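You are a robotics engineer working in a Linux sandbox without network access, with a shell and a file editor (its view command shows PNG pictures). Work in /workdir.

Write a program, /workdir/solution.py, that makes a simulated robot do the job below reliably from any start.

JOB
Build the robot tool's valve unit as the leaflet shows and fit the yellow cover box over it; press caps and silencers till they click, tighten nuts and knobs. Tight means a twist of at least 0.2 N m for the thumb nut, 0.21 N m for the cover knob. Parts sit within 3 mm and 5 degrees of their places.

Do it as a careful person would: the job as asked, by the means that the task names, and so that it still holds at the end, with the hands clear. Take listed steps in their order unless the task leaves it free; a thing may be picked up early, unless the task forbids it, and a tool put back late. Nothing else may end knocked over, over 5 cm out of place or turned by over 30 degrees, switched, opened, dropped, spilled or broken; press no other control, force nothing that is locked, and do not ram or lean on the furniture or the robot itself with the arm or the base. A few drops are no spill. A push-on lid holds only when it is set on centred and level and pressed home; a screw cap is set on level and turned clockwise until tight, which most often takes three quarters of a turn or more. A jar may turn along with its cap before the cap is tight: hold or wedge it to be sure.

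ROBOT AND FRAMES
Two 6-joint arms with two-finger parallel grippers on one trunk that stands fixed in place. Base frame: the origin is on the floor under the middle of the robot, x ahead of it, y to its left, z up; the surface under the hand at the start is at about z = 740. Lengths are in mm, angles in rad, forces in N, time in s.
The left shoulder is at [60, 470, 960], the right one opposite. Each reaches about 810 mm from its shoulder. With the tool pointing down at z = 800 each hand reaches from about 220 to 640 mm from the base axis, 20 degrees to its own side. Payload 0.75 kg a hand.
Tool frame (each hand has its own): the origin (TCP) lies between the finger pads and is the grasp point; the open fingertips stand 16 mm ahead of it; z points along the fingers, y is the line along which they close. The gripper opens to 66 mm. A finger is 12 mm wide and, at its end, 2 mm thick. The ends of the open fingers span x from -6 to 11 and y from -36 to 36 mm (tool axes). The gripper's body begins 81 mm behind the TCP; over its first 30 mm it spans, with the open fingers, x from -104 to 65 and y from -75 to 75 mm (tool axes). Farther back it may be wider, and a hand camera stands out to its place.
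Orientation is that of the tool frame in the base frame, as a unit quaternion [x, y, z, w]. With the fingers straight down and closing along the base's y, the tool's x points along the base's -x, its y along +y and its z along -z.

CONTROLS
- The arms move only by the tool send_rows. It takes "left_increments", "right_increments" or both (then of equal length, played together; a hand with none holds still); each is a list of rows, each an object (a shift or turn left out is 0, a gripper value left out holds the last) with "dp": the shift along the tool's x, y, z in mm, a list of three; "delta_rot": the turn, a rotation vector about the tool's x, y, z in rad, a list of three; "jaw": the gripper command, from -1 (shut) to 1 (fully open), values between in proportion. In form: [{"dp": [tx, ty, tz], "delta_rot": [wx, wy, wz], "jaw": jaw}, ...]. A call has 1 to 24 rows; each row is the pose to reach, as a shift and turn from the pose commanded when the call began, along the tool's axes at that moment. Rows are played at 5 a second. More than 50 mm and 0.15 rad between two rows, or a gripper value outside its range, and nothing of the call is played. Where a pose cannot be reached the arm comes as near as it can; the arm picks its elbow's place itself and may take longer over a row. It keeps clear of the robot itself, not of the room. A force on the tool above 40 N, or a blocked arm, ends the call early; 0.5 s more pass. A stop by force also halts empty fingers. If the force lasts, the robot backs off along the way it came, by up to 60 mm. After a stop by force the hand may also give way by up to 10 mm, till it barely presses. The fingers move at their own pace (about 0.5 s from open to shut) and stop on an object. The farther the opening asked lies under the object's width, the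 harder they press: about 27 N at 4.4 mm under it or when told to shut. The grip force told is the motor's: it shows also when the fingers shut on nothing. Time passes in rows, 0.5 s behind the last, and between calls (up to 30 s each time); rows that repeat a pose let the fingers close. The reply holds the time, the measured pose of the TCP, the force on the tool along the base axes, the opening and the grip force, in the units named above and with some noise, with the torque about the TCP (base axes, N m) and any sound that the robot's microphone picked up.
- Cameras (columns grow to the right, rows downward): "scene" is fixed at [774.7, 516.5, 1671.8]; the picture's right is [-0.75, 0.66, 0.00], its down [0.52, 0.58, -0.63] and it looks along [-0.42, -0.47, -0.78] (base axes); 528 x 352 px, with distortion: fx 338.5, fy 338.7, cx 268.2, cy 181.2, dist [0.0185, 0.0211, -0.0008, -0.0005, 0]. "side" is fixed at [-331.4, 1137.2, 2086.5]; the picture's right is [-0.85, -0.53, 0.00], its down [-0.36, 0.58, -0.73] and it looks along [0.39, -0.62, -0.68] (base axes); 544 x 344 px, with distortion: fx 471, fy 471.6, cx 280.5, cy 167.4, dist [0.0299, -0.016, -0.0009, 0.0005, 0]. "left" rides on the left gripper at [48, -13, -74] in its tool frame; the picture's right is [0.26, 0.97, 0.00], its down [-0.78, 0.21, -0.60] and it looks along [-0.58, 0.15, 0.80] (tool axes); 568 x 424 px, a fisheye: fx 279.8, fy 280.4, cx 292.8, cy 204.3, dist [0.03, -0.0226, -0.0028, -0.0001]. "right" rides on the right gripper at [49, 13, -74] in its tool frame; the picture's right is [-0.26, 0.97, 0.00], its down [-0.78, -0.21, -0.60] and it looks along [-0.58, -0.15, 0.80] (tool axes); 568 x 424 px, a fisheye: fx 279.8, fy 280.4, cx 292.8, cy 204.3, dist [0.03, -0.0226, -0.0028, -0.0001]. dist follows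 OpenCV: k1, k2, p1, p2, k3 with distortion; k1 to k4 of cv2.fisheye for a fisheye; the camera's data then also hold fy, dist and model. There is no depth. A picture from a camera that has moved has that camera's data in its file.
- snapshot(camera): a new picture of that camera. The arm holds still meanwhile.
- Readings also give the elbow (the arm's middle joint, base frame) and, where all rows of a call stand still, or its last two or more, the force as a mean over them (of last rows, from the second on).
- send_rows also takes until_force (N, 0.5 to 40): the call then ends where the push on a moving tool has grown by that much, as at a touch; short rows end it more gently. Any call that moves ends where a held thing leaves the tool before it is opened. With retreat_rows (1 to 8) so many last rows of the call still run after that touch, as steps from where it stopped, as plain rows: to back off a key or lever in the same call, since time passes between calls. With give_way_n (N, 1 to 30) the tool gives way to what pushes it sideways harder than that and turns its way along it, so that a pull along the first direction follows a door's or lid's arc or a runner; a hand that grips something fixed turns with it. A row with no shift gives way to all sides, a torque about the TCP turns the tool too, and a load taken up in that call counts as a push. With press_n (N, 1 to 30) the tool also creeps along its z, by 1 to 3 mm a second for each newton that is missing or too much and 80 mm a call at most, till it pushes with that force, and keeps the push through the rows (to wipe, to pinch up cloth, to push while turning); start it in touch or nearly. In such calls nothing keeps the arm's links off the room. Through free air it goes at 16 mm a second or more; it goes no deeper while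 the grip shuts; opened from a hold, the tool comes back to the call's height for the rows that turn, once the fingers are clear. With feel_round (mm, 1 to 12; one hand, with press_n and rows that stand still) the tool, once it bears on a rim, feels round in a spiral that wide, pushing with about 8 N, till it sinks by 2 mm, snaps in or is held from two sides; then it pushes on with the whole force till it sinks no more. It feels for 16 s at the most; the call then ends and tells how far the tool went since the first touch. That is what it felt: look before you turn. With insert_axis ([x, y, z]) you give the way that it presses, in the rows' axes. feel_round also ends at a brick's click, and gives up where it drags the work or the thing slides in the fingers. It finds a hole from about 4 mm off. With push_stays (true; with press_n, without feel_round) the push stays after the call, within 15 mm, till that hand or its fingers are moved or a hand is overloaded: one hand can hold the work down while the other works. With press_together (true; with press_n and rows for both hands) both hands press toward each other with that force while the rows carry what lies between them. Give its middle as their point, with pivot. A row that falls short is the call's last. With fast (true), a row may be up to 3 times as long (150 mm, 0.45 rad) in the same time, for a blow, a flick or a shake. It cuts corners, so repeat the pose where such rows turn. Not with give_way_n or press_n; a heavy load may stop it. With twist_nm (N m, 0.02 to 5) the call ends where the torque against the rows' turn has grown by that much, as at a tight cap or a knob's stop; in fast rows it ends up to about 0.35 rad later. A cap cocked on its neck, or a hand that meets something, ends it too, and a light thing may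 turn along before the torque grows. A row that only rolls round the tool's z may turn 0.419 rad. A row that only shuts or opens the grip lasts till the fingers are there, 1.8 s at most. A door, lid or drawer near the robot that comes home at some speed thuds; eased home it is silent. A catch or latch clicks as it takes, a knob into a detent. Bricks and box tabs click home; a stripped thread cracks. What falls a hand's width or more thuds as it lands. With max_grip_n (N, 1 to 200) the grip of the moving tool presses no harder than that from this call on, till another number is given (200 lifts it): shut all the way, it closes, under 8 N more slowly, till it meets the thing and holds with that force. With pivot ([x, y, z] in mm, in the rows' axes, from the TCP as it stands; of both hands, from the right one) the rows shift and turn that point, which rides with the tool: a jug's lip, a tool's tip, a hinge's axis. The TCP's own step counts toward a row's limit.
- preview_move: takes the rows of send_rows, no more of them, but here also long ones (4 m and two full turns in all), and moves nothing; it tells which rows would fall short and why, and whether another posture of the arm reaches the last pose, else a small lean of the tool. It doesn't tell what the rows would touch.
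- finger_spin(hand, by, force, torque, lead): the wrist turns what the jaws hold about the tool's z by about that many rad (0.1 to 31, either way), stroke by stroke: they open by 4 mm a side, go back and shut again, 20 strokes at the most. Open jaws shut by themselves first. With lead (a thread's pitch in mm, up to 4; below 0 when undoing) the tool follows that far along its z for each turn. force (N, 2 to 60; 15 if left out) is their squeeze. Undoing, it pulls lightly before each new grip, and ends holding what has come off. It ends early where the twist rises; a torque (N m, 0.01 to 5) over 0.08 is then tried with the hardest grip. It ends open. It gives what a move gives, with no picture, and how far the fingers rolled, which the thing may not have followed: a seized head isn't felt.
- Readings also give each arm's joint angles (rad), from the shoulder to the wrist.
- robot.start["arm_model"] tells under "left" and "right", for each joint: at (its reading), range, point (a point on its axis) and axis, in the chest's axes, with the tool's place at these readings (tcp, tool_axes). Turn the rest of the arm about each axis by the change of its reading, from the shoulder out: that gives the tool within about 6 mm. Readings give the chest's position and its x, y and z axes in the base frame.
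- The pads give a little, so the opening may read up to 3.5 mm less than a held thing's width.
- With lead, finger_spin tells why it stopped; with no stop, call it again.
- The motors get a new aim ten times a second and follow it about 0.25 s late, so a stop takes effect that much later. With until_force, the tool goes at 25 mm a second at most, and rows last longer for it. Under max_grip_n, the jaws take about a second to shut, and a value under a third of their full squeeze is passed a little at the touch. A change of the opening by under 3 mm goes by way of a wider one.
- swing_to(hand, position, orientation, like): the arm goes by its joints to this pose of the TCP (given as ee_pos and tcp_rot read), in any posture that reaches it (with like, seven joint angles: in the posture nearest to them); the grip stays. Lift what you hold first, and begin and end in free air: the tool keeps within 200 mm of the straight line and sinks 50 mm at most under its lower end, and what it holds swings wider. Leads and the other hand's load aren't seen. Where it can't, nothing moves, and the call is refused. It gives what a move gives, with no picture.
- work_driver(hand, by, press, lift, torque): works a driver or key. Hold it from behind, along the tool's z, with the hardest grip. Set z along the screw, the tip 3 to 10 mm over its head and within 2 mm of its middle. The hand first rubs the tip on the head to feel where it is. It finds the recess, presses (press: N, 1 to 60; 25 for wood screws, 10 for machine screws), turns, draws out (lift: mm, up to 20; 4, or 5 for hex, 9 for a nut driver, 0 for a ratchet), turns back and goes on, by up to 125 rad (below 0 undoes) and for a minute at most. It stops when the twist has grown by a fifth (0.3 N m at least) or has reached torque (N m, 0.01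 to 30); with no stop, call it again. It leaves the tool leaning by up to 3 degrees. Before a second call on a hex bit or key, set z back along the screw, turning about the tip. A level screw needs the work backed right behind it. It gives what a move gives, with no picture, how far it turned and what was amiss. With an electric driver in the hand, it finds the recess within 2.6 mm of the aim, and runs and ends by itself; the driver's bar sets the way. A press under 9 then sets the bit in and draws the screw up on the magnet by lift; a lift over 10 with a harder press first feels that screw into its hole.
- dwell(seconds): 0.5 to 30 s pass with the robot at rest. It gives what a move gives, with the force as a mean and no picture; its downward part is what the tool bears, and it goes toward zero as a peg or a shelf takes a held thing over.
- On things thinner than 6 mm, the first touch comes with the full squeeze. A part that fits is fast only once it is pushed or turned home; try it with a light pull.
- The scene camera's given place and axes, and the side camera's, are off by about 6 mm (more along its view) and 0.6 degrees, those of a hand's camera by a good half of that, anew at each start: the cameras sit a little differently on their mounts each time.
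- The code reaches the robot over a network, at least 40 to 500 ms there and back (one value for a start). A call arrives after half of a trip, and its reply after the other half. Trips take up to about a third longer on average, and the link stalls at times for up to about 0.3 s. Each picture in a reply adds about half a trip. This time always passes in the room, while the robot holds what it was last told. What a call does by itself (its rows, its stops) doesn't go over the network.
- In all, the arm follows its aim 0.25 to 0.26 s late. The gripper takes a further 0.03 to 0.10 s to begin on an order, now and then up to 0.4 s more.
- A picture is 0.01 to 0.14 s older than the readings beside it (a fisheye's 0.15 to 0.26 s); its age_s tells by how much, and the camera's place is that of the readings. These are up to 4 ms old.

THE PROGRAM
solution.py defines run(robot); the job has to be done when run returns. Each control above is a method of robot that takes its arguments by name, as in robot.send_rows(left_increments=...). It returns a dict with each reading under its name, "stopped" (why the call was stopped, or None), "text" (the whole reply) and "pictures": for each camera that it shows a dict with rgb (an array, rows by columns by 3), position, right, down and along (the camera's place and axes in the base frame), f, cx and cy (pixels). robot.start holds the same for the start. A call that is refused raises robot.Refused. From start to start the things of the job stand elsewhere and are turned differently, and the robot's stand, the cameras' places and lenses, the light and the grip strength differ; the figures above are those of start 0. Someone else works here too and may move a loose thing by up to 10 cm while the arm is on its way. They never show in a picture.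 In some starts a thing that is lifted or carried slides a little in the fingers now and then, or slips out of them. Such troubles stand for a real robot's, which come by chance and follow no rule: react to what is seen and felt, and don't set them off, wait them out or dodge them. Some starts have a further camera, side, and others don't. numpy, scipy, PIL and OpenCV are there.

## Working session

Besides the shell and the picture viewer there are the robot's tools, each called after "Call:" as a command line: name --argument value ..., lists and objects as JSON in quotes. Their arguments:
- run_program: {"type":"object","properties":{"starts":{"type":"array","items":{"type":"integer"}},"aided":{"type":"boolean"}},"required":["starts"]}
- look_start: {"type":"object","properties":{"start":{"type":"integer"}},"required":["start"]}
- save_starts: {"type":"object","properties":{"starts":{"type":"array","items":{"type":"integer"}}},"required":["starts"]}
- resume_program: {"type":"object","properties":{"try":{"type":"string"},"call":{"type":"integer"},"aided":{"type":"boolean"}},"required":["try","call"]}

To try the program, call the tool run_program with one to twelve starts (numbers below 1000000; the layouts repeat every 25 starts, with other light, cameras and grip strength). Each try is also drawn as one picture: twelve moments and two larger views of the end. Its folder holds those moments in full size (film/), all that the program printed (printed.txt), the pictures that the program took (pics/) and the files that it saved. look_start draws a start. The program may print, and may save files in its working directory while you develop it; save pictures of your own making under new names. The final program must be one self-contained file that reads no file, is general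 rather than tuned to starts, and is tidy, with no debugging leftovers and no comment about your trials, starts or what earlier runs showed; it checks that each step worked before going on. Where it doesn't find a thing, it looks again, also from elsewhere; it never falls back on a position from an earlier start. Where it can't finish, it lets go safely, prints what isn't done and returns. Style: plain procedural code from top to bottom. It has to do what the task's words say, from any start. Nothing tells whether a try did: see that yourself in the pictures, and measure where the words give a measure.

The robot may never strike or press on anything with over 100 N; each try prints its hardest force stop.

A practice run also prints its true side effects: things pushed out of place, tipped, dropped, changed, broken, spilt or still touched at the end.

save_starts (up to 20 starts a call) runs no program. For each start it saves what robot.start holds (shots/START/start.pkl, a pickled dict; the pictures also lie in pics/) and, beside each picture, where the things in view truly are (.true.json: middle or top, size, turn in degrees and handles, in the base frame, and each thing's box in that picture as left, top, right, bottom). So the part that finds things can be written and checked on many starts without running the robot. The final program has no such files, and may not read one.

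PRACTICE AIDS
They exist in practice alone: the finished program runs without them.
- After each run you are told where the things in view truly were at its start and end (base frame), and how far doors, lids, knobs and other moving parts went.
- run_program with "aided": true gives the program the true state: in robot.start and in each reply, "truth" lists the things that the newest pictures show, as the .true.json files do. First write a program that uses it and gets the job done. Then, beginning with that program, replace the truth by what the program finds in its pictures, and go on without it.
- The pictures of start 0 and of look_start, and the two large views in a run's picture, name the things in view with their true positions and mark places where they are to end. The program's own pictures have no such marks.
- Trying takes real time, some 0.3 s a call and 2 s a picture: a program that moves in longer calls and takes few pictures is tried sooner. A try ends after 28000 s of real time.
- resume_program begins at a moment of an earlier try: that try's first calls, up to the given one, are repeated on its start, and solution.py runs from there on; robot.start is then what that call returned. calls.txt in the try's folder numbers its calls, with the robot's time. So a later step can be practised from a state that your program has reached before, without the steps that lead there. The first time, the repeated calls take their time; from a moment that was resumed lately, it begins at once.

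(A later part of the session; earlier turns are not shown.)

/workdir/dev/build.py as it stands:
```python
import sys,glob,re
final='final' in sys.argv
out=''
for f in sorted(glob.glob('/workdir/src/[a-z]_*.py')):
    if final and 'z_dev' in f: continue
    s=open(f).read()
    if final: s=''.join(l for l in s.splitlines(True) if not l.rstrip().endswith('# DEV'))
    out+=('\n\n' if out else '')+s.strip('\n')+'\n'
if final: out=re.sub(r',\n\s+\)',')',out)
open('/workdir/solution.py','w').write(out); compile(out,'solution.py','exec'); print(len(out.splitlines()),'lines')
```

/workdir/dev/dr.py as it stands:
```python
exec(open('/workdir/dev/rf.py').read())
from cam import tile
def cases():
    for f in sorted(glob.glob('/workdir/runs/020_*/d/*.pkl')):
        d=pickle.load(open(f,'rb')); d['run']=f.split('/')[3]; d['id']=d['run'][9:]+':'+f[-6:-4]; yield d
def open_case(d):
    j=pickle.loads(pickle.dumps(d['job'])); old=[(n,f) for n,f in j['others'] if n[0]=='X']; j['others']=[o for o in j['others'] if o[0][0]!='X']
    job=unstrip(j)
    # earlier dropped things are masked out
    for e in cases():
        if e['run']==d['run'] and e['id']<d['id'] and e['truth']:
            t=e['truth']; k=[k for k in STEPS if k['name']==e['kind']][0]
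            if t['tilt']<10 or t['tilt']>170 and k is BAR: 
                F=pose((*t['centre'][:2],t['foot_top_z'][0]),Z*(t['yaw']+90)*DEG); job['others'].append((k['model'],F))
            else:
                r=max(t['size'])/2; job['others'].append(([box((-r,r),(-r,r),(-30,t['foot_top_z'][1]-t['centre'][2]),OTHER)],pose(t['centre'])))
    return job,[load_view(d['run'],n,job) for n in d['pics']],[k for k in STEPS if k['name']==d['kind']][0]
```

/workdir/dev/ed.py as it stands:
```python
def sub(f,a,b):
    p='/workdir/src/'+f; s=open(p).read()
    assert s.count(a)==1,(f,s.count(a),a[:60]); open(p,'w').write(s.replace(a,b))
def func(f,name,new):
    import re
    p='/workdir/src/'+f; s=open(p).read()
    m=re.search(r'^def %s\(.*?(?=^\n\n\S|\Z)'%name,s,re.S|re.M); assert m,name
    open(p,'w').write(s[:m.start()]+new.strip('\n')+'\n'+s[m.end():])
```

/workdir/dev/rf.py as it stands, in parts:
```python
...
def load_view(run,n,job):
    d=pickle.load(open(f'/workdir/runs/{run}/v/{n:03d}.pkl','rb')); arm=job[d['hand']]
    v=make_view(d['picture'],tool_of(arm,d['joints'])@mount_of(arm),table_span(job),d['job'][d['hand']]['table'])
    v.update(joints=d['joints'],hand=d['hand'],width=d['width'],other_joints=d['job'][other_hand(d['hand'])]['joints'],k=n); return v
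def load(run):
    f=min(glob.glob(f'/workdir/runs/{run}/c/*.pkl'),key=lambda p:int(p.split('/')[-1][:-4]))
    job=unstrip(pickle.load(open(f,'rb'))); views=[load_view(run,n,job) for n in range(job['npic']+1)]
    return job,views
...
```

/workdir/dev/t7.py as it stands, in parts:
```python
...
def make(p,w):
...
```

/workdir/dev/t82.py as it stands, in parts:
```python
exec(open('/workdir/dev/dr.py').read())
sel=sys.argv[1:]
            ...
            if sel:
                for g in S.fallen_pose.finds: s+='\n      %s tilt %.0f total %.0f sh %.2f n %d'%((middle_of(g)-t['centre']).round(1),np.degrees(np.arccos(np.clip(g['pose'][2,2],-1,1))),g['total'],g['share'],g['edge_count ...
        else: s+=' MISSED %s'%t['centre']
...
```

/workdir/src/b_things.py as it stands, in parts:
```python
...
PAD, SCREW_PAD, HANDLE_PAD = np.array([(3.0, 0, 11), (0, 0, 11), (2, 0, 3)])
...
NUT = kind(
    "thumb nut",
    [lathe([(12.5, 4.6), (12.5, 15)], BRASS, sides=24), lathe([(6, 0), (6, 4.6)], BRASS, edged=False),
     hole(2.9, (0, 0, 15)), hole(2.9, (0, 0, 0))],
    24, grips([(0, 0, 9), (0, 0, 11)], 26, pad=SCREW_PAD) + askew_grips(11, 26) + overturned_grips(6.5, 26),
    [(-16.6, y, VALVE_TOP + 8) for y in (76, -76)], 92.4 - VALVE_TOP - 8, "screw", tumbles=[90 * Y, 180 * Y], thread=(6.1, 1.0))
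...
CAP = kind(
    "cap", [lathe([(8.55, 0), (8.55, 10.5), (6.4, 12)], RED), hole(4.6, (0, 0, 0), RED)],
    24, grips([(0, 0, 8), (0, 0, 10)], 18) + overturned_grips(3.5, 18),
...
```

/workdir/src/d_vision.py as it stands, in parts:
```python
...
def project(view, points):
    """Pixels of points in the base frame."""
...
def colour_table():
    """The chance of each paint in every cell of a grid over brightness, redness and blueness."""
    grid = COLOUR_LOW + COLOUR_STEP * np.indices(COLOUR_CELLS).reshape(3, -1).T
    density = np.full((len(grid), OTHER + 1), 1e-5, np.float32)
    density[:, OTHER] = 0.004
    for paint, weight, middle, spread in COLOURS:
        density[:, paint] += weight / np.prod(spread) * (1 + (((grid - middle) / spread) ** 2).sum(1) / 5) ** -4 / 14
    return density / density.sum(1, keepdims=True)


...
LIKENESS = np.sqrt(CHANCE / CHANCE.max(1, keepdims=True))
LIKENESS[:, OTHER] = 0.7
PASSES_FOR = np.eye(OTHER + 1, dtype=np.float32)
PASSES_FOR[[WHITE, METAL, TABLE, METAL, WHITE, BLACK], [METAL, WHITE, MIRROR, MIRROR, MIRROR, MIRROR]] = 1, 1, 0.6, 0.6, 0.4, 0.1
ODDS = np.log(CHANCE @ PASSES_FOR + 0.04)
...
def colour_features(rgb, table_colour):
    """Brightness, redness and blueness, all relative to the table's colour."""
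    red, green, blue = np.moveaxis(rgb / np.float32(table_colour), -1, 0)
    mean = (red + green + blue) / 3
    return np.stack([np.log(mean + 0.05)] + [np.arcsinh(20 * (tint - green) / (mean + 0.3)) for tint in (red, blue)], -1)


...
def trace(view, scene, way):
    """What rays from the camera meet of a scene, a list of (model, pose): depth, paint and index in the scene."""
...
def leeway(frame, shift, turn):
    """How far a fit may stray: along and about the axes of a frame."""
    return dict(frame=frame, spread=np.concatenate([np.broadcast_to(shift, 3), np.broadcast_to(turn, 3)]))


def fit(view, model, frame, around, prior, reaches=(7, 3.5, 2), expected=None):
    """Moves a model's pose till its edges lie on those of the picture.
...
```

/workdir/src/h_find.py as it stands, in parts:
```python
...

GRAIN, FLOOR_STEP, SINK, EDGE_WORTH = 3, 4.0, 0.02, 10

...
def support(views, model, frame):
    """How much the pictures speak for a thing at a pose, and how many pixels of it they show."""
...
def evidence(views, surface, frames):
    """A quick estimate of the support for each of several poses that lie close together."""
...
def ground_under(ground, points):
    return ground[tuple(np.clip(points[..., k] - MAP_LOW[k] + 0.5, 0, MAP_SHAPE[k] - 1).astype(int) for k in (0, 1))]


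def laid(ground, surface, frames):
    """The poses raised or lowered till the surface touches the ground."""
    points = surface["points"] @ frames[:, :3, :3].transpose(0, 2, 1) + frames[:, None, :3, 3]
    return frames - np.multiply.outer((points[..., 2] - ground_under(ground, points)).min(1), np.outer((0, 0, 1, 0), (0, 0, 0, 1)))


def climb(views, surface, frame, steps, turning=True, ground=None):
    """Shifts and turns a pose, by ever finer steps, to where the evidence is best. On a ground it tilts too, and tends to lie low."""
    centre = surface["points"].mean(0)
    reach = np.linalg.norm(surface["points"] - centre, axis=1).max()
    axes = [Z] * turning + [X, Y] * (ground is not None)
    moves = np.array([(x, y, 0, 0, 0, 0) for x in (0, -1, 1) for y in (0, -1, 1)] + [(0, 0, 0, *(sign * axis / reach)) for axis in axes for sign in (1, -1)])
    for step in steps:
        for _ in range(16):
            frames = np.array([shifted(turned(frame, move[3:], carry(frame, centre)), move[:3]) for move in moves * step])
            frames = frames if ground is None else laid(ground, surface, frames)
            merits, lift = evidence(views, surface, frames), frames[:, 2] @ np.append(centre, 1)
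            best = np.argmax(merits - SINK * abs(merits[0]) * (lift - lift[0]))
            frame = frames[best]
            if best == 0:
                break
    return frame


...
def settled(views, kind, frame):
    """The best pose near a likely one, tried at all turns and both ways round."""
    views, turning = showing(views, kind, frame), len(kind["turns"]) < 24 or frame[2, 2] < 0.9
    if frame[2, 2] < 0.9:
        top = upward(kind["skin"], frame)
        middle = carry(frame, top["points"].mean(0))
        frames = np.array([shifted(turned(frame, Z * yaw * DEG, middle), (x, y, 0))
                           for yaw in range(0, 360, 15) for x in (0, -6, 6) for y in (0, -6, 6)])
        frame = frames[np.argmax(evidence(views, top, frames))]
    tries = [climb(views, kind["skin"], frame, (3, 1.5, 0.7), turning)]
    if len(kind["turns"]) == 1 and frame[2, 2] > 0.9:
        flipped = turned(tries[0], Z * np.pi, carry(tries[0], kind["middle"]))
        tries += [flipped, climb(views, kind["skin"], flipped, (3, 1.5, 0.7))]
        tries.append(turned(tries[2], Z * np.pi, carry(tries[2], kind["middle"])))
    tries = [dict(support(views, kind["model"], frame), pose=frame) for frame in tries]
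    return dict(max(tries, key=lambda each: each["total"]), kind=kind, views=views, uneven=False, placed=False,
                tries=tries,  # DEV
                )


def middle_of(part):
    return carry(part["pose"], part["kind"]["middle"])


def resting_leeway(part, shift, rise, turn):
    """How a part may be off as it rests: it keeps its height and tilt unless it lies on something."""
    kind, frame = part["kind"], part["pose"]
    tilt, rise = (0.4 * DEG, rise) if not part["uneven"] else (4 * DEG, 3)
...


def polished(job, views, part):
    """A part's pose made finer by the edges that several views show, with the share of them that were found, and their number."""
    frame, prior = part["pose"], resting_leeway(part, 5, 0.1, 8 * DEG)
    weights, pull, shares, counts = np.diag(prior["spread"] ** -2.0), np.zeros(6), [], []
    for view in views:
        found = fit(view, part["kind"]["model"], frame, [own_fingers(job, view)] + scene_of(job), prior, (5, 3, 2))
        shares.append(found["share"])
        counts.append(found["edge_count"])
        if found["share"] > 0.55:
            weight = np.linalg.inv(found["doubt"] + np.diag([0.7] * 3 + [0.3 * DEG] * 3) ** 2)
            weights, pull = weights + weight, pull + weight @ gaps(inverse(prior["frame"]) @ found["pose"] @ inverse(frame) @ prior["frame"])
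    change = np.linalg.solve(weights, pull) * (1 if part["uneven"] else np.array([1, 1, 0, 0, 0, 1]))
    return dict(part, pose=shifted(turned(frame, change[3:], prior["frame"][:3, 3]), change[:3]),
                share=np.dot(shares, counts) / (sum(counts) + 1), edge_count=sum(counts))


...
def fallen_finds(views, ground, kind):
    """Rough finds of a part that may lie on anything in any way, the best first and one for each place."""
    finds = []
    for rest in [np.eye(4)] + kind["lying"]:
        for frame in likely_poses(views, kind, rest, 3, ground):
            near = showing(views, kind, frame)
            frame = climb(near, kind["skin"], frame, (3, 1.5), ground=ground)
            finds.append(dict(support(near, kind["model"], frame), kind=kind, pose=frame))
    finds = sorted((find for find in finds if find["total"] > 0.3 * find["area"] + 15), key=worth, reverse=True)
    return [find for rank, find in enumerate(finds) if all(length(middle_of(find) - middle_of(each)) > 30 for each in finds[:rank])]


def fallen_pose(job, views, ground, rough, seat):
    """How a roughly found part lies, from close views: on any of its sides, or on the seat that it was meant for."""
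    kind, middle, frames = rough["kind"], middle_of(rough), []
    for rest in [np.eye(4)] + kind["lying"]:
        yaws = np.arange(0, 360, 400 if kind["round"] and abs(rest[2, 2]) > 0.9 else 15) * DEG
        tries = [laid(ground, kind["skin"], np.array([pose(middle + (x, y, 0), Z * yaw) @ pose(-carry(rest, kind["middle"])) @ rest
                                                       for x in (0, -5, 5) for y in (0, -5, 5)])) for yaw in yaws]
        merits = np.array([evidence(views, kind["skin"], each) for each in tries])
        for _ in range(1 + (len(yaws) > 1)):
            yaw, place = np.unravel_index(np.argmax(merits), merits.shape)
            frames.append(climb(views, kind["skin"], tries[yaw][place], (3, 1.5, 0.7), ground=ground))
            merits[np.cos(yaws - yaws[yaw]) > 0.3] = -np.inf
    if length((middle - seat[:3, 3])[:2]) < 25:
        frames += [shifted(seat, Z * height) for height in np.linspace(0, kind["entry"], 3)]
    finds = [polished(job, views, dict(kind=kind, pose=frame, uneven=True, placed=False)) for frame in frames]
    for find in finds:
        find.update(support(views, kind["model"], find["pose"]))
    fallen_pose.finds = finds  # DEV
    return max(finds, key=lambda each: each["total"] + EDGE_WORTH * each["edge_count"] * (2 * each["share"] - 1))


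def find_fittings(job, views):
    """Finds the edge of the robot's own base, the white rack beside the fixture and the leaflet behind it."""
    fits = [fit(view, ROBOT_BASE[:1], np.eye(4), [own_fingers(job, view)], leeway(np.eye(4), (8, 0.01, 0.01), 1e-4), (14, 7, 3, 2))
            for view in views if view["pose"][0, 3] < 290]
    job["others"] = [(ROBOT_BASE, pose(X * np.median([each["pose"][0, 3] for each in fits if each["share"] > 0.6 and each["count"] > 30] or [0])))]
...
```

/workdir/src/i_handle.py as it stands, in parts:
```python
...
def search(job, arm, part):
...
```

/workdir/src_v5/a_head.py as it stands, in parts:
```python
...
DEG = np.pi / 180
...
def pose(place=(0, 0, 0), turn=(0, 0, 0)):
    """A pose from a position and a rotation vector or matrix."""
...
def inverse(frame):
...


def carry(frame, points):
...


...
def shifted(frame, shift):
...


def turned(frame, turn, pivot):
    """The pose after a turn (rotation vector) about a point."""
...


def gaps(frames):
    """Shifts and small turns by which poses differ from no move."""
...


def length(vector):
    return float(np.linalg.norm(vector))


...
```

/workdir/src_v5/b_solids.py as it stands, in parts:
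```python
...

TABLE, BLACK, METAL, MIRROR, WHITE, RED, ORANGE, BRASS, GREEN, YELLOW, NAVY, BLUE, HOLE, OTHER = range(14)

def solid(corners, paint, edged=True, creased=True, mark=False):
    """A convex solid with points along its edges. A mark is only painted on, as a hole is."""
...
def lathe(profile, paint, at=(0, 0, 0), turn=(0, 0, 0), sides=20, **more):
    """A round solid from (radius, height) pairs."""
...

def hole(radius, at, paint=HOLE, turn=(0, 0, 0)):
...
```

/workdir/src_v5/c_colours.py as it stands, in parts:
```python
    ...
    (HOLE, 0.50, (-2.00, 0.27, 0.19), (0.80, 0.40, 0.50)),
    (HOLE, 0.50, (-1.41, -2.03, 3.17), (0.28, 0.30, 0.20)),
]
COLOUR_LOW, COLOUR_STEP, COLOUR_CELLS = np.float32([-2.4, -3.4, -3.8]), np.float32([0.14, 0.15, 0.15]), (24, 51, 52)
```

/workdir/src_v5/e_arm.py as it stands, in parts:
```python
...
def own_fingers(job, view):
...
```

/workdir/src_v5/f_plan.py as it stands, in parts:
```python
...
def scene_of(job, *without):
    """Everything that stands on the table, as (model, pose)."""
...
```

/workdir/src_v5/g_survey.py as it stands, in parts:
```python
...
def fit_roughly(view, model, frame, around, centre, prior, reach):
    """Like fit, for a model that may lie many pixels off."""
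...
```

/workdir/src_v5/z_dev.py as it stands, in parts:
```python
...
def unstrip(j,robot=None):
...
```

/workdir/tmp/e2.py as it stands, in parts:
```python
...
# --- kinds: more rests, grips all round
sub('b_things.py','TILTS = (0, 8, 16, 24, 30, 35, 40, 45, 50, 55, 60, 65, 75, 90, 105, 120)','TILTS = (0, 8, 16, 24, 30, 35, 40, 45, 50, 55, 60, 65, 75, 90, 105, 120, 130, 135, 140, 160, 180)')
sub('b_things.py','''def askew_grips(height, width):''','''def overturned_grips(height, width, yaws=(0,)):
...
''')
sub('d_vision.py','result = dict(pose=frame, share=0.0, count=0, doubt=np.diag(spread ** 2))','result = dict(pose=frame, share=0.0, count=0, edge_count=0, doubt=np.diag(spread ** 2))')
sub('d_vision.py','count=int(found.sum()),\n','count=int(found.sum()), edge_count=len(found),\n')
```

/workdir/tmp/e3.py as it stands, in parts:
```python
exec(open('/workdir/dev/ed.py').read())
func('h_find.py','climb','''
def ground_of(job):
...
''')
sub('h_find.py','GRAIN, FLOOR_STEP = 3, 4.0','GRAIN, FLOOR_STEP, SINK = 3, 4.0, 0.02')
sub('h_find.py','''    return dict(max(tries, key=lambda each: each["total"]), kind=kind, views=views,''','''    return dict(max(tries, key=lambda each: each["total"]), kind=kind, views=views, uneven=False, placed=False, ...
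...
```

View /workdir/tmp/a.png

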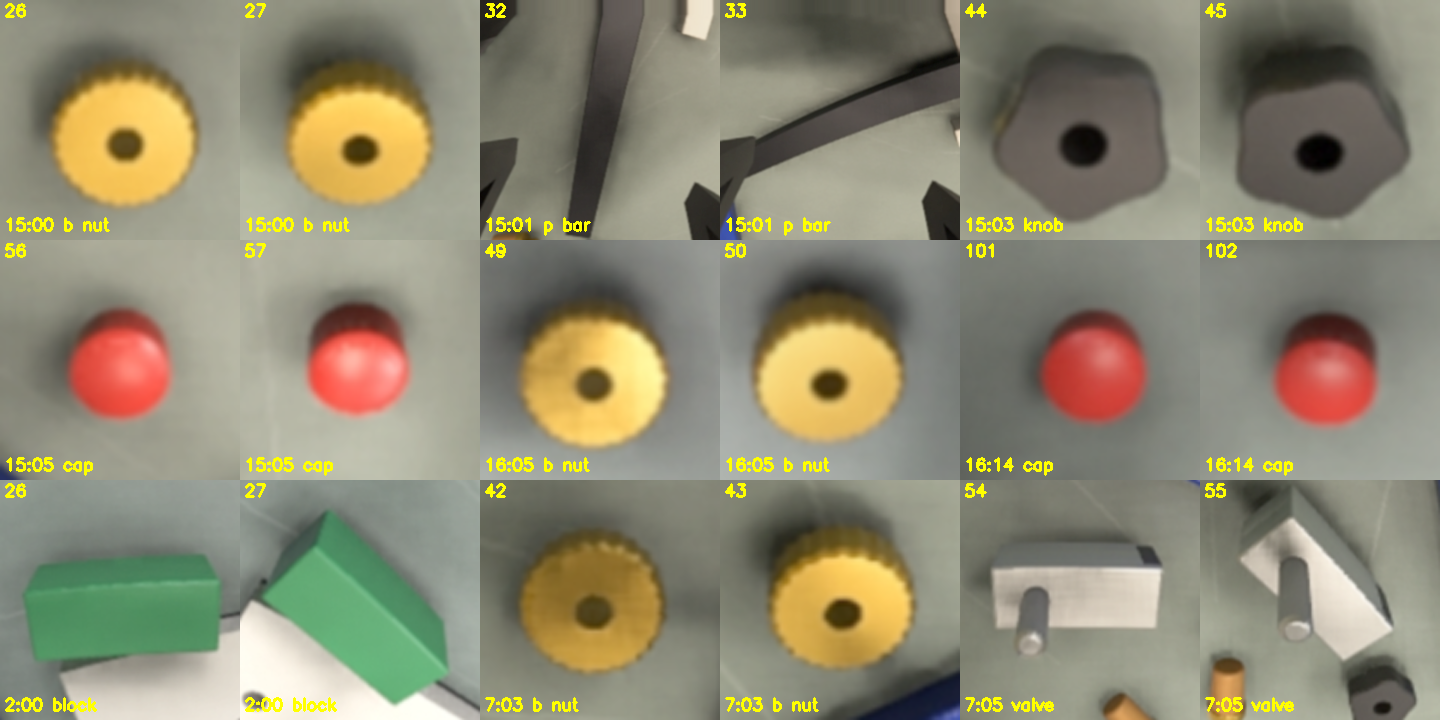

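```bash
cd /workdir && cat > tmp/e4.py <<'E'
exec(open('/workdir/dev/ed.py').read())
sub('b_solids.py','NAVY, BLUE, HOLE, OTHER = range(14)','NAVY, BLUE, HOLE, BORE, OTHER = range(15)')
sub('c_colours.py','''    (HOLE, 0.50, (-1.41, -2.03, 3.17), (0.28, 0.30, 0.20)),
''','''    (HOLE, 0.50, (-1.41, -2.03, 3.17), (0.28, 0.30, 0.20)),
    (BORE, 0.25, (-1.15, 3.25, -0.40), (0.30, 0.25, 0.35)),
''')
sub('d_vision.py','PASSES_FOR[[WHITE, METAL, TABLE, METAL, WHITE, BLACK], [METAL, WHITE, MIRROR, MIRROR, MIRROR, MIRROR]] = 1, 1, 0.6, 0.6, 0.4, 0.1',
 '''PASSES_FOR[[WHITE, METAL, BORE], [METAL, WHITE, RED]] = 1, 1, 0.6
PASSES_FOR[[TABLE, METAL, WHITE, BLACK], MIRROR] = 0.6, 0.6, 0.4, 0.1''')
sub('b_things.py','hole(4.6, (0, 0, 0), RED)','hole(4.6, (0, 0, 0), BORE)')
sub('h_find.py','''def climb(views, surface, frame, steps, turning=True, ground=None):
    """Shifts and turns a pose, by ever finer steps, to where the evidence is best. On a ground it tilts too, and tends to lie low."""''','''def climb(views, surface, frame, steps, axes=(Z,), ground=None):
    """Shifts a pose and turns it about some axes, by ever finer steps, to where the evidence is best. On a ground it tends to lie low."""''')
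sub('h_find.py','''    axes = [Z] * turning + [X, Y] * (ground is not None)
''','')
sub('h_find.py','(3, 1.5, 0.7), turning)]','(3, 1.5, 0.7), [Z] * turning)]')
sub('h_find.py','frame = climb(near, kind["skin"], frame, (3, 1.5), ground=ground)','frame = climb(near, kind["skin"], frame, (3, 1.5), (X, Y, Z), ground)')
func('h_find.py','polished','''
def polished(job, views, part):
    """A part with its pose made finer by the edges that several views show, the share of them that were found, and each view's fit."""
    frame, prior = part["pose"], resting_leeway(part, 5, 0.1, 8 * DEG)
    fits = [fit(view, part["kind"]["model"], frame, [own_fingers(job, view)] + scene_of(job), prior, (7, 3.5, 2)) for view in views]
    weights, pull = np.diag(prior["spread"] ** -2.0), np.zeros(6)
    for found in fits:
        if found["share"] > 0.55:
            weight = np.linalg.inv(found["doubt"] + np.diag([0.7] * 3 + [0.3 * DEG] * 3) ** 2)
            weights, pull = weights + weight, pull + weight @ gaps(inverse(prior["frame"]) @ found["pose"] @ inverse(frame) @ prior["frame"])
    change = np.linalg.solve(weights, pull) * (1 if part["uneven"] else np.array([1, 1, 0, 0, 0, 1]))
    return dict(part, pose=shifted(turned(frame, change[3:], prior["frame"][:3, 3]), change[:3]), fits=fits,
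                share=np.average([found["share"] for found in fits], weights=[found["edge_count"] + 0.1 for found in fits]))
''')
func('h_find.py','fallen_pose','''
def fallen_pose(job, views, ground, rough, seat):
    """How a roughly found part lies, from close views: flat on one of its sides, leaning on something, or on the seat it was meant for."""
    kind, middle, guesses = rough["kind"], middle_of(rough), []
    rugged = np.ptp(ground_under(ground, 1.2 * (carry(rough["pose"], kind["skin"]["points"]) - middle) + middle)) > 2
    for rest in [np.eye(4)] + kind["lying"]:
        yaws = np.arange(0, 360, 360 if len(kind["turns"]) == 24 and abs(rest[2, 2]) > 0.9 else 12) * DEG
        tries = [laid(ground, kind["skin"], np.array([pose(middle + (x, y, 0), Z * yaw) @ pose(-carry(rest, kind["middle"])) @ rest
                                                       for x in (0, -5, 5) for y in (0, -5, 5)])) for yaw in yaws]
        merits = np.array([evidence(views, kind["skin"], each) for each in tries])
        for _ in range(1 + (len(yaws) > 1)):
            yaw, place = np.unravel_index(np.argmax(merits), merits.shape)
            merits[np.cos(yaws - yaws[yaw]) > 0.3] = -np.inf
            guesses.append((climb(views, kind["skin"], tries[yaw][place], (3, 1.5, 0.7), (Z,), ground), False))
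            if rugged:
                guesses.append((climb(views, kind["skin"], guesses[-1][0], (3, 1.5, 0.7), (X, Y, Z), ground), True))
    if length((middle - seat[:3, 3])[:2]) < 25:
        guesses += [(shifted(seat, Z * height), True) for height in np.linspace(0, kind["entry"], 3)]
    finds = [polished(job, views, dict(kind=kind, pose=frame, uneven=uneven, placed=False)) for frame, uneven in guesses]
    for find in finds:
        backing = [support([view], kind["model"], found["pose"]) for view, found in zip(views, find["fits"])]
        find.update({key: sum(each[key] for each in backing) for key in ("total", "area")})
    fallen_pose.finds = finds  # DEV
    return max(finds, key=lambda each: each["total"] * (1 + each["share"] - 0.05 * each["uneven"] + 0.03 * each["pose"][2, 2]))
''')
sub('h_find.py','SINK, EDGE_WORTH = 3, 4.0, 0.02, 10','SINK = 3, 4.0, 0.02')
E
python tmp/e4.py; python dev/build.py; sed -i "s/g\['edge_count'\]/g['uneven']/" dev/t82.py; python dev/t82.py | awk '{print}' | cut -c1-150 | grep -- "->" | sed 's/^\(.\{14\}\).*-> /\1 /'
```

```text
2012 lines
15:00 humb nut err [0.8 1.1 0.5] tilt 0/0 mean 2.9 sh 0.57  1.3s
15:01 lamp bar err [-1.5  1.8  3.8] tilt 3/179 mean 2.8 sh 0.62 BAD 1.1s
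15:02 coil     err [-1.7  1.6  0. ] tilt 0/0 mean 2.5 sh 0.99  1.0s
15:03 knob     err [-0.1  0.4  0. ] tilt 0/0 mean 2.8 sh 0.77  2.0s
15:04 coil     err [0.8 1.  0. ] tilt 0/0 mean 2.5 sh 0.99  1.3s
15:05 cap      err [0.5 0.4 0. ] tilt 0/0 mean 3.1 sh 0.82  1.6s
15:07 coil     err [0.1 1.3 0. ] tilt 0/0 mean 2.2 sh 0.98  1.2s
15:08 valve    err [-0.9  1.8  0. ] tilt 0/0 mean 2.3 sh 0.77  3.9s
15:10 cap      err [1.1 1.2 0. ] tilt 0/0 mean 3.1 sh 0.72  1.3s
15:12 humb nut err [0.8 1.9 0.5] tilt 0/0 mean 2.9 sh 0.67  1.5s
15:13 ng block err [ 0.6  1.6 -0.2] tilt 180/180 mean 3.1 sh 0.85  2.2s
15:14 cap      err [ 5.  -1.4 -3. ] tilt 0/86 mean 3.1 sh 0.44 BAD 1.5s
15:15 valve    err [-0.2  0.7 -0. ] tilt 79/77 mean 2.6 sh 0.78  5.4s
15:16 valve    err [-0.8  1.9 -0.3] tilt 90/90 mean 2.5 sh 0.78  4.0s
16:00 coil     err [1.5 0.9 0. ] tilt 0/0 mean 2.7 sh 1.00  1.4s
16:03 valve    err [0.2 0.4 1.1] tilt 91/90 mean 2.9 sh 0.83  6.5s
16:05 humb nut err [2.6 0.9 0.5] tilt 0/0 mean 2.9 sh 0.49  1.5s
16:06 lamp bar err [ 3.2  1.2 -1.1] tilt 0/180 mean 2.8 sh 0.93  1.3s
16:07 cap      err [0.9 0.9 0. ] tilt 0/0 mean 3.1 sh 0.76  1.5s
16:08 silencer err [ 3.1  0.7 -0.6] tilt 95/96 mean 2.7 sh 0.79  1.8s
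16:09 valve    err [-0.   0.  -0.3] tilt 90/90 mean 2.8 sh 0.78  4.2s
16:11 coil     err [1. 1. 0.] tilt 0/0 mean 2.3 sh 0.87  1.2s
16:12 ng block err [ 1.4  0.8 -0.2] tilt 0/0 mean 3.2 sh 0.93  2.1s
16:13 valve    err [2.3 1.1 0. ] tilt 0/0 mean 2.5 sh 0.87  4.5s
16:14 cap      err [2.5 0.8 0. ] tilt 0/0 mean 3.1 sh 0.79  1.8s
16:16 cap      err [1.1 1.1 0. ] tilt 180/180 mean 3.0 sh 0.90  1.9s
2:00  ng block err [-0.1  1.2 -0.2] tilt 0/0 mean 3.2 sh 0.90  3.7s
2:01  coil     err [0.3 1.1 0. ] tilt 0/0 mean 2.7 sh 0.95  1.4s
2:04  coil     err [0.7 1.1 0.8] tilt 90/90 mean 2.5 sh 0.96  1.3s
2:05  cap      err [-0.7  1.6  0. ] tilt 0/0 mean 3.2 sh 0.81  1.5s
2:06  cap      err [-0.5  1.8  0. ] tilt 0/0 mean 3.2 sh 0.84  1.7s
2:08  valve    err [-0.9  1.9 -0.3] tilt 90/90 mean 2.9 sh 0.87  4.6s
2:09  lamp bar err [-0.2  1.6  0.4] tilt 15/15 mean 2.7 sh 0.84  1.6s
2:10  silencer err [-0.5  0.9 -0.5] tilt 180/180 mean 2.5 sh 0.67  1.5s
2:11  valve    err [-0.1  1.4 -0.3] tilt 90/90 mean 2.7 sh 0.76  4.8s
2:13  knob     err [1.2 2.5 3.4] tilt 113/92 mean 2.1 sh 0.61 BAD 2.3s
2:14  valve    err [-1.   1.7  0. ] tilt 0/0 mean 2.8 sh 0.92  4.5s
7:01  coil     err [-0.7 -1.3  0.8] tilt 90/90 mean 2.7 sh 0.95  1.3s
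7:02  cap      err [-0.5 -1.4  0. ] tilt 0/0 mean 3.1 sh 0.78  1.1s
7:03  humb nut err [-1.3 -1.9  0.5] tilt 0/0 mean 2.9 sh 0.70  1.4s
7:04  ng block err [-1.2 -1.4 -0.4] tilt 90/90 mean 3.2 sh 0.87  2.3s
7:05  valve    err [-0.9 -1.7  0. ] tilt 0/0 mean 2.4 sh 0.93  4.2s
7:06  silencer err [-0.8 -0.9 -0.6] tilt 95/96 mean 3.1 sh 0.96  1.2s
7:07  lamp bar err [-1.  -2.1 -0.4] tilt 0/0 mean 2.9 sh 0.98  1.0s
7:08  coil     err [-0.9 -1.   0. ] tilt 0/0 mean 1.9 sh 0.67  1.4s
7:09  cap      err [-1.2 -1.2  0. ] tilt 0/0 mean 3.2 sh 0.84  1.0s
7:10  knob     err [ 0.3 -1.3  0. ] tilt 0/0 mean 2.8 sh 0.78  1.6s
7:11  cap      err [-0.2 -1.9  0. ] tilt 180/180 mean 2.9 sh 0.86  1.7s
7:12  coil     err [-0.5 -1.1  0. ] tilt 0/0 mean 2.7 sh 1.00  1.3s
7:15  valve    err [-1.2 -2.3  0. ] tilt 0/0 mean 2.3 sh 0.82  3.5s
7:16  humb nut err [-0.9 -2.   0.5] tilt 0/0 mean 3.0 sh 0.69  1.3s
```

```bash
cd /workdir && python dev/t82.py 15:14 15:00 16:05; grep -h -B3 "LOST thumb" runs/021_*/trace.txt | cut -c1-200; grep -h "fit thumb" runs/021_*/trace.txt | awk '{print $4}' | sort -n | tr '\n' ' '
```

```text
15:00 humb nut*2.8/1287 0.7/1449 1.5/567 -> err [0.8 1.1 0.5] tilt 0/0 mean 2.9 sh 0.57 
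      [0.8 1.1 0.5] tilt 0 total 11358 sh 0.57 n 0
      [ 2.1 -2.1  5.5] tilt 90 total 8727 sh 0.36 n 0
      [-3.  -0.6  5.5] tilt 90 total 9682 sh 0.26 n 0
      [2.3 3.1 0.5] tilt 180 total 10621 sh 0.58 n 0 1.2s
15:14 cap     *3.1/288 0.5/477 0.6/324 -> err [ 5.  -1.4 -3. ] tilt 0/86 mean 3.1 sh 0.44 BAD
      [ 5.  -1.4 -3. ] tilt 0 total 1377 sh 0.44 n 0
      [ 0.4  1.  -0.4] tilt 90 total 1275 sh 0.59 n 0
      [ 0.7  1.5 -0.4] tilt 90 total 968 sh 0.32 n 0
      [ 3.6 -0.  -3. ] tilt 180 total 1159 sh 0.39 n 0 1.2s
16:05 humb nut*1.0/1278 0.4/1026 0.9/63 -> err [2.6 0.9 0.5] tilt 0/0 mean 2.9 sh 0.49 
      [2.6 0.9 0.5] tilt 0 total 11618 sh 0.49 n 0
      [-0.3 -2.1  5.5] tilt 90 total 9229 sh 0.30 n 0
      [2.8 0.8 5.5] tilt 90 total 10122 sh 0.31 n 0
      [2.2 3.3 0.5] tilt 180 total 11127 sh 0.49 n 0 1.2s
  #187 picture 42 left
   fit thumb nut 0.34 13 [-0.29 -0.29 -0.05  0.   -0.   -0.  ] [0.42 0.41 1.18 0.4  0.4  0.06]
   support 2.93 2259.0
   LOST thumb nut
--
  #250 picture 47 right
   fit thumb nut 0.02 0 [ 0.17 -0.2   0.    0.    0.   -0.  ] [2.77 5.23 1.19 0.4  0.4  0.06]
   support -3.21 2574.0
   LOST thumb nut
--
  #187 picture 42 left
   fit thumb nut 0.34 12 [ 0.13  1.17  0.01 -0.    0.    0.  ] [0.57 0.44 1.18 0.4  0.4  0.06]
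   support 2.95 2457.0
   LOST thumb nut
0.02 0.11 0.14 0.15 0.18 0.18 0.20 0.21 0.31 0.34 0.34 0.34 0.39 0.39 0.39 0.41 0.41 0.41 0.42 0.43 0.44 0.44 0.45 0.45 0.46 0.47 0.47 0.47 0.48 0.48 0.48 0.48 0.49 0.49 0.49 0.52 0.52 0.53 0.54 0.54 0.54 0.55 0.56 0.56 0.56 0.57 0.58 0.58 0.58 0.59 0.59 0.59 0.59 0.60 0.60 0.60 0.61 0.61 0.62 0.62 0.62 0.63 0.63 0.63 0.64 0.64 0.64 0.64 0.64 0.65 0.65 0.65 0.66 0.66 0.67 0.67 0.68 0.68 0.69 0.69 0.69 0.70 0.71 0.71 0.72 0.73 0.74 0.75 
```

```bash
cd /workdir && cat > tmp/a.py <<'E'
exec(open('/workdir/dev/dr.py').read())
ims=[]
def draw(v,f,kind,R=40,K=6):
    c=project(v,carry(f['pose'],kind['middle'])); im=cv2.getRectSubPix(v['rgb'],(2*R,2*R),tuple(c.tolist())); im=cv2.resize(im,None,fx=K,fy=K,interpolation=cv2.INTER_CUBIC)
    U=project(v,carry(f['pose'],f['edges']['points']))
    for u,t,cl,m in zip(U,f['target'],f['clear'],f['miss']):
        P=lambda u:tuple(((u-c+R)*K).round().astype(int).tolist())
        cv2.circle(im,P(u),3,(0,255,0) if cl>.4 and abs(m)<1.2 else (0,255,255) if abs(m)<1.2 else (255,0,0),-1); cv2.line(im,P(u),P(t),(255,0,255),1)
    cv2.putText(im,'%.2f'%f['share'],(4,20),0,.7,(255,255,0),2); return im
for d in cases():
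    t=d['truth']
    if d['id'] in('15:00','16:05','7:03'):
        job,views,kind=open_case(d)
        for v in views[3:]:
            F=pose((*t['centre'][:2],740))
            f=fit_roughly(v,kind['model'],F,[],kind['middle'],leeway(pose(t['centre']),(5,5,.1),.001),15); ims.append(draw(v,f,kind))
cv2.imwrite('/workdir/tmp/a.png',np.vstack([np.hstack(ims[i:i+3]) for i in range(0,len(ims),3)])[:,:,::-1])
E
python tmp/a.py
```

```text
(no output)
```

View /workdir/tmp/a.png

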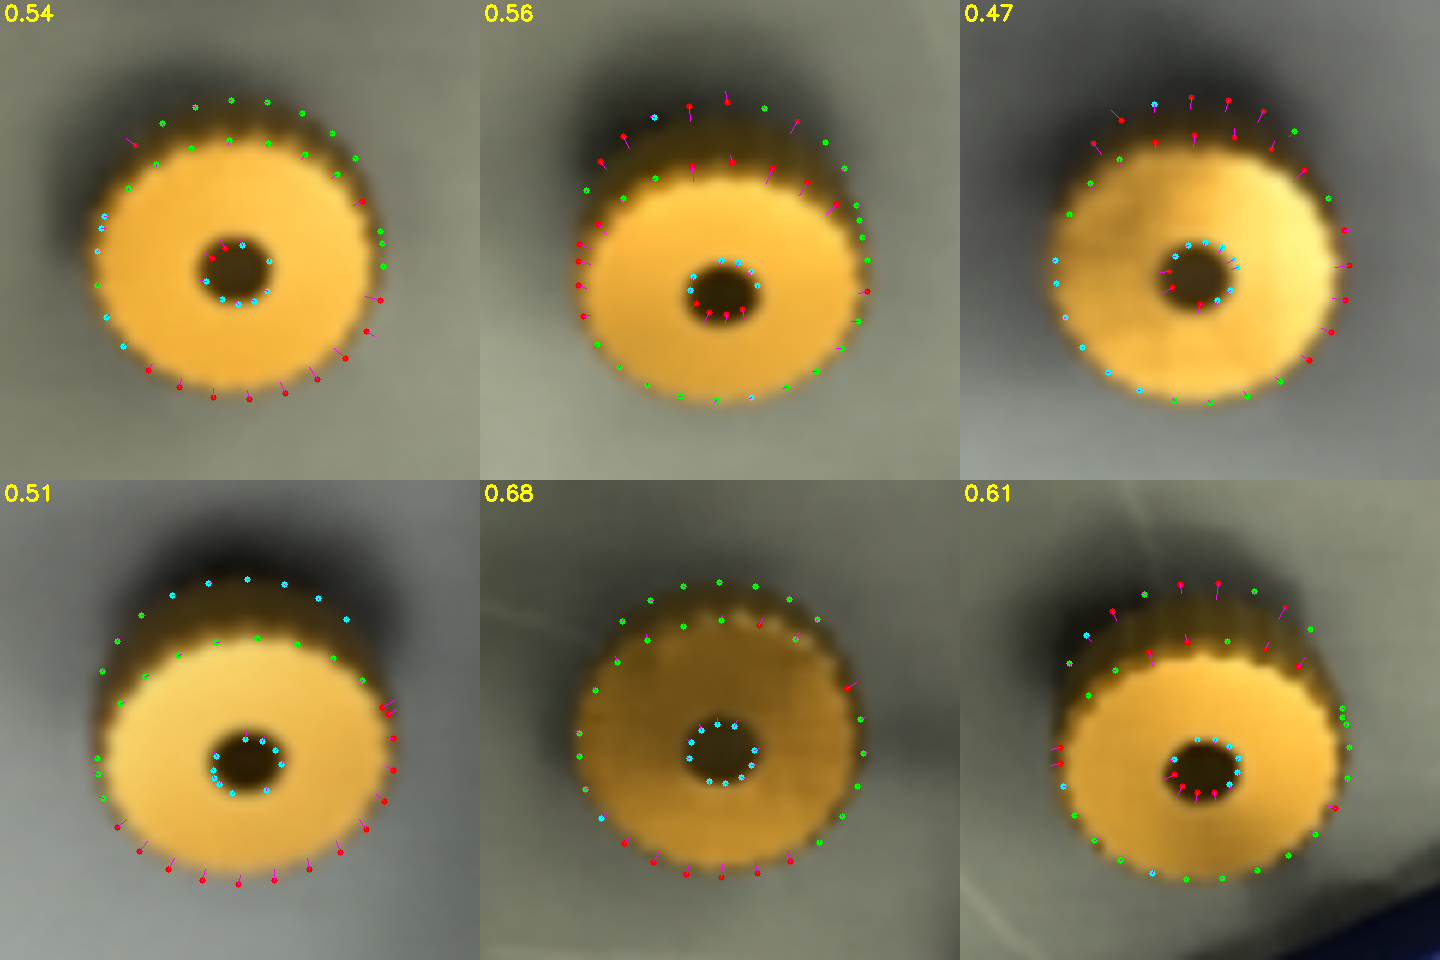

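```bash
cd /workdir && cat > dev/t83.py <<'E'
exec(open('/workdir/dev/rf.py').read())
import re
def shots(name,runs='021_*'):
    for f in sorted(glob.glob('/workdir/runs/%s/trace.txt'%runs)):
        run=f.split('/')[3]; L=open(f).read().split('\n'); place=None
        for i,l in enumerate(L):
            if l.startswith('== plan'): place=np.array(re.search(r'\[(.*?)\]',l)[1].split(),float)
            if ' picture ' in l and L[i+1].startswith('   fit '+name):
                n=int(l.split()[2]); d=pickle.load(open(f'/workdir/runs/{run}/v/{n:03d}.pkl','rb')); job=unstrip(d['job']); v=load_view(run,n,job); arm=job[d['hand']]
                if arm['held']: part=arm['held']; F=own_fingers(job,v)[1]@part['as_taken']
                else: part=min([p for p in job['parts'] if p['kind']['name']==name],key=lambda p:length(p['pose'][:3,3]-place)); F=part['pose']
                part['uneven']=False
                yield run,n,job,v,part,F,bool(arm['held'])
def one(job,v,part,F,held,model):
    tool=own_fingers(job,v)[1]
    prior=leeway(tool@pose(PAD),(1.0,.7,1.2),np.array([1.2,3,1.2])*DEG) if held else resting_leeway(part,6,1.2,6*DEG)
    return fit_roughly(v,model,F,[own_fingers(job,v)]+scene_of(job,part),part['kind']['middle'],prior,12 if held else 24)
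def scan(name,make,p0,steps):
    D=list(shots(name)); D=[d for d in D if one(*d[2:],make(*p0))['share']>.25]; print(name,len(D),'pictures')
    def score(p):
        m=make(*p); s=np.array([one(*d[2:],m)['share'] for d in D]); h=np.array([d[-1] for d in D]); return s.mean(),s[~h].mean(),s[h].mean(),s.min()
    p=list(p0); best=score(p); print(np.round(p,2),np.round(best,3))
    for rnd in range(2):
        for k,st in enumerate(steps):
            for sg in (1,-1):
                while True:
                    q=list(p); q[k]+=sg*st; s=score(q)
                    if s[0]>best[0]+.003: p,best=q,s
                    else: break
        print(np.round(p,2),np.round(best,3),flush=True)
if __name__=='__main__':
    if 'nut' in sys.argv: scan('thumb nut',lambda r,r2,lo,hi,h:[lathe([(r2,lo),(r,hi)],BRASS,sides=24),lathe([(6,0),(6,lo)],BRASS,edged=False),hole(h,(0,0,hi))],(12.5,12.5,4.6,15,2.9),(.2,.2,.5,.4,.15))
    if 'cap' in sys.argv: scan('cap',lambda r,a,b,c:[lathe([(r,0),(r,a),(b,c)],RED)],(8.55,10.5,6.4,12),(.15,.5,.5,.3))
    if 'col' in sys.argv:
        C=[]
        for run,n,job,v,part,F,held in shots('thumb nut'):
            f=one(job,v,part,F,held,NUT['model'])
            if f['share']>.4:
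                u=project(v,carry(f['pose'],(0,0,15))).round().astype(int); C.append(colour_features(v['rgb'][u[1],u[0]].astype(np.float32),v['table']))
        C=np.array(C); print(np.percentile(C,(5,25,50,75,95),axis=0))
E
python dev/t83.py col
```

```text
[[-1.89  1.6  -3.15]
 [-1.72  2.29 -3.02]
 [-1.36  2.56 -2.53]
 [-0.91  2.96 -2.18]
 [-0.74  3.03 -1.41]]
```

```bash
cd /workdir && python - <<'E'
exec(open('/workdir/dev/ed.py').read())
sub('d_vision.py','''    grid = COLOUR_LOW + COLOUR_STEP * np.indices(COLOUR_CELLS).reshape(3, -1).T
    density = np.full((len(grid), OTHER + 1), 1e-5, np.float32)''','''    density = np.full((len(COLOUR_GRID), OTHER + 1), 1e-5, np.float32)''')
sub('d_vision.py','(((grid - middle) / spread)','(((COLOUR_GRID - middle) / spread)')
sub('d_vision.py','''LIKENESS[:, OTHER] = 0.7
''','''LIKENESS[:, OTHER] = 0.7
LIKENESS[:, HOLE] = np.maximum(LIKENESS[:, HOLE], np.clip(-0.3 - COLOUR_GRID[:, 0], 0, 0.8))
''')
open('/workdir/src/c_colours.py','a').write('COLOUR_GRID = COLOUR_LOW + COLOUR_STEP * np.indices(COLOUR_CELLS).reshape(3, -1).T\n')
E
tail -3 src/c_colours.py; python dev/build.py; (python dev/t83.py nut > tmp/nut.txt &) ; python dev/t83.py cap; sleep 45; cat tmp/nut.txt
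```

```text
]
COLOUR_LOW, COLOUR_STEP, COLOUR_CELLS = np.float32([-2.4, -3.4, -3.8]), np.float32([0.14, 0.15, 0.15]), (24, 51, 52)
COLOUR_GRID = COLOUR_LOW + COLOUR_STEP * np.indices(COLOUR_CELLS).reshape(3, -1).T
2013 lines
cap 60 pictures
[ 8.55 10.5   6.4  12.  ] [0.76 0.8  0.7  0.4 ]
[ 8.7 10.5  6.9 12. ] [0.82 0.81 0.83 0.48]
[ 8.7 10.5  6.9 12. ] [0.82 0.81 0.83 0.48]
thumb nut 55 pictures
[12.5 12.5  4.6 15.   2.9] [0.61 0.67 0.55 0.25]
[11.9 12.3  5.6 15.   3.2] [0.78 0.81 0.75 0.19]
[12.1 12.3  5.1 15.   3.2] [0.8  0.84 0.75 0.24]
```

```bash
cd /workdir && python - <<'E'
exec(open('/workdir/dev/ed.py').read())
sub('b_things.py','[lathe([(12.5, 4.6), (12.5, 15)], BRASS, sides=24), lathe([(6, 0), (6, 4.6)], BRASS, edged=False),\n     hole(2.9, (0, 0, 15)), hole(2.9, (0, 0, 0))]','[lathe([(12.3, 5), (12.1, 15)], BRASS, sides=24), lathe([(6, 0), (6, 5)], BRASS, edged=False),\n     hole(3.2, (0, 0, 15)), hole(3.2, (0, 0, 0))]')
sub('b_things.py','lathe([(8.55, 0), (8.55, 10.5), (6.4, 12)], RED)','lathe([(8.7, 0), (8.7, 10.5), (6.9, 12)], RED)')
open('/workdir/dev/t83.py','a').write('''    if 'knob' in sys.argv:
        def km(a,b,A,B,lo,hi,h):
            rim=[(r*np.cos((lobe+x)*DEG),r*np.sin((lobe+x)*DEG),z) for lobe in range(0,360,72) for x,r in((-A,a),(-B,b),(B,b),(A,a)) for z in(lo,hi)]
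            return [solid(rim,BLACK),lathe([(7,0),(7,lo)],BLACK,edged=False),hole(h,(0,0,hi))]
        scan('knob',km,(14,15.2,17,6,5,18,3.6),(.2,.2,2,1,.5,.4,.15))
    if 'sil' in sys.argv: scan('silencer',lambda r,a,b,c,d,e,f:[lathe([(2.2,0),(3.4,2),(3.4,a)],BRASS,sides=12),lathe([(r,a),(r,b)],BRASS),lathe([(c,b),(d,e-1),(f,e)],ORANGE)],(8.85,10.5,15.2,7.7,6.9,37,5.9),(.15,.4,.4,.2,.2,.4,.4))
    if 'coil' in sys.argv: scan('coil',lambda r,a,b,h,t:[lathe([(r,0),(r,t)],BLACK,sides=24),lathe([(r+.1,a),(r+.1,b)],MIRROR,sides=24),hole(h,(0,0,t))],(12.8,7.4,16,4.65,24),(.15,.4,.4,.15,.4))
''')
E
python dev/build.py; (python dev/t83.py knob coil > tmp/nut.txt &) ; python dev/t83.py sil; sleep 60; cat tmp/nut.txt
```

```text
2013 lines
silencer 53 pictures
[ 8.85 10.5  15.2   7.7   6.9  37.    5.9 ] [0.83 0.89 0.75 0.33]
[ 8.85 10.5  14.8   7.7   6.9  37.    5.9 ] [0.84 0.9  0.79 0.4 ]
[ 8.85 10.5  14.8   7.7   6.9  37.    5.9 ] [0.84 0.9  0.79 0.4 ]
knob 52 pictures
[14.  15.2 17.   6.   5.  18.   3.6] [0.6  0.66 0.53 0.27]
[14.2 15.4 17.   6.   7.  18.4  4.2] [0.76 0.84 0.66 0.23]
[14.2 15.6 17.   6.   7.  18.4  4.2] [0.76 0.87 0.65 0.26]
```

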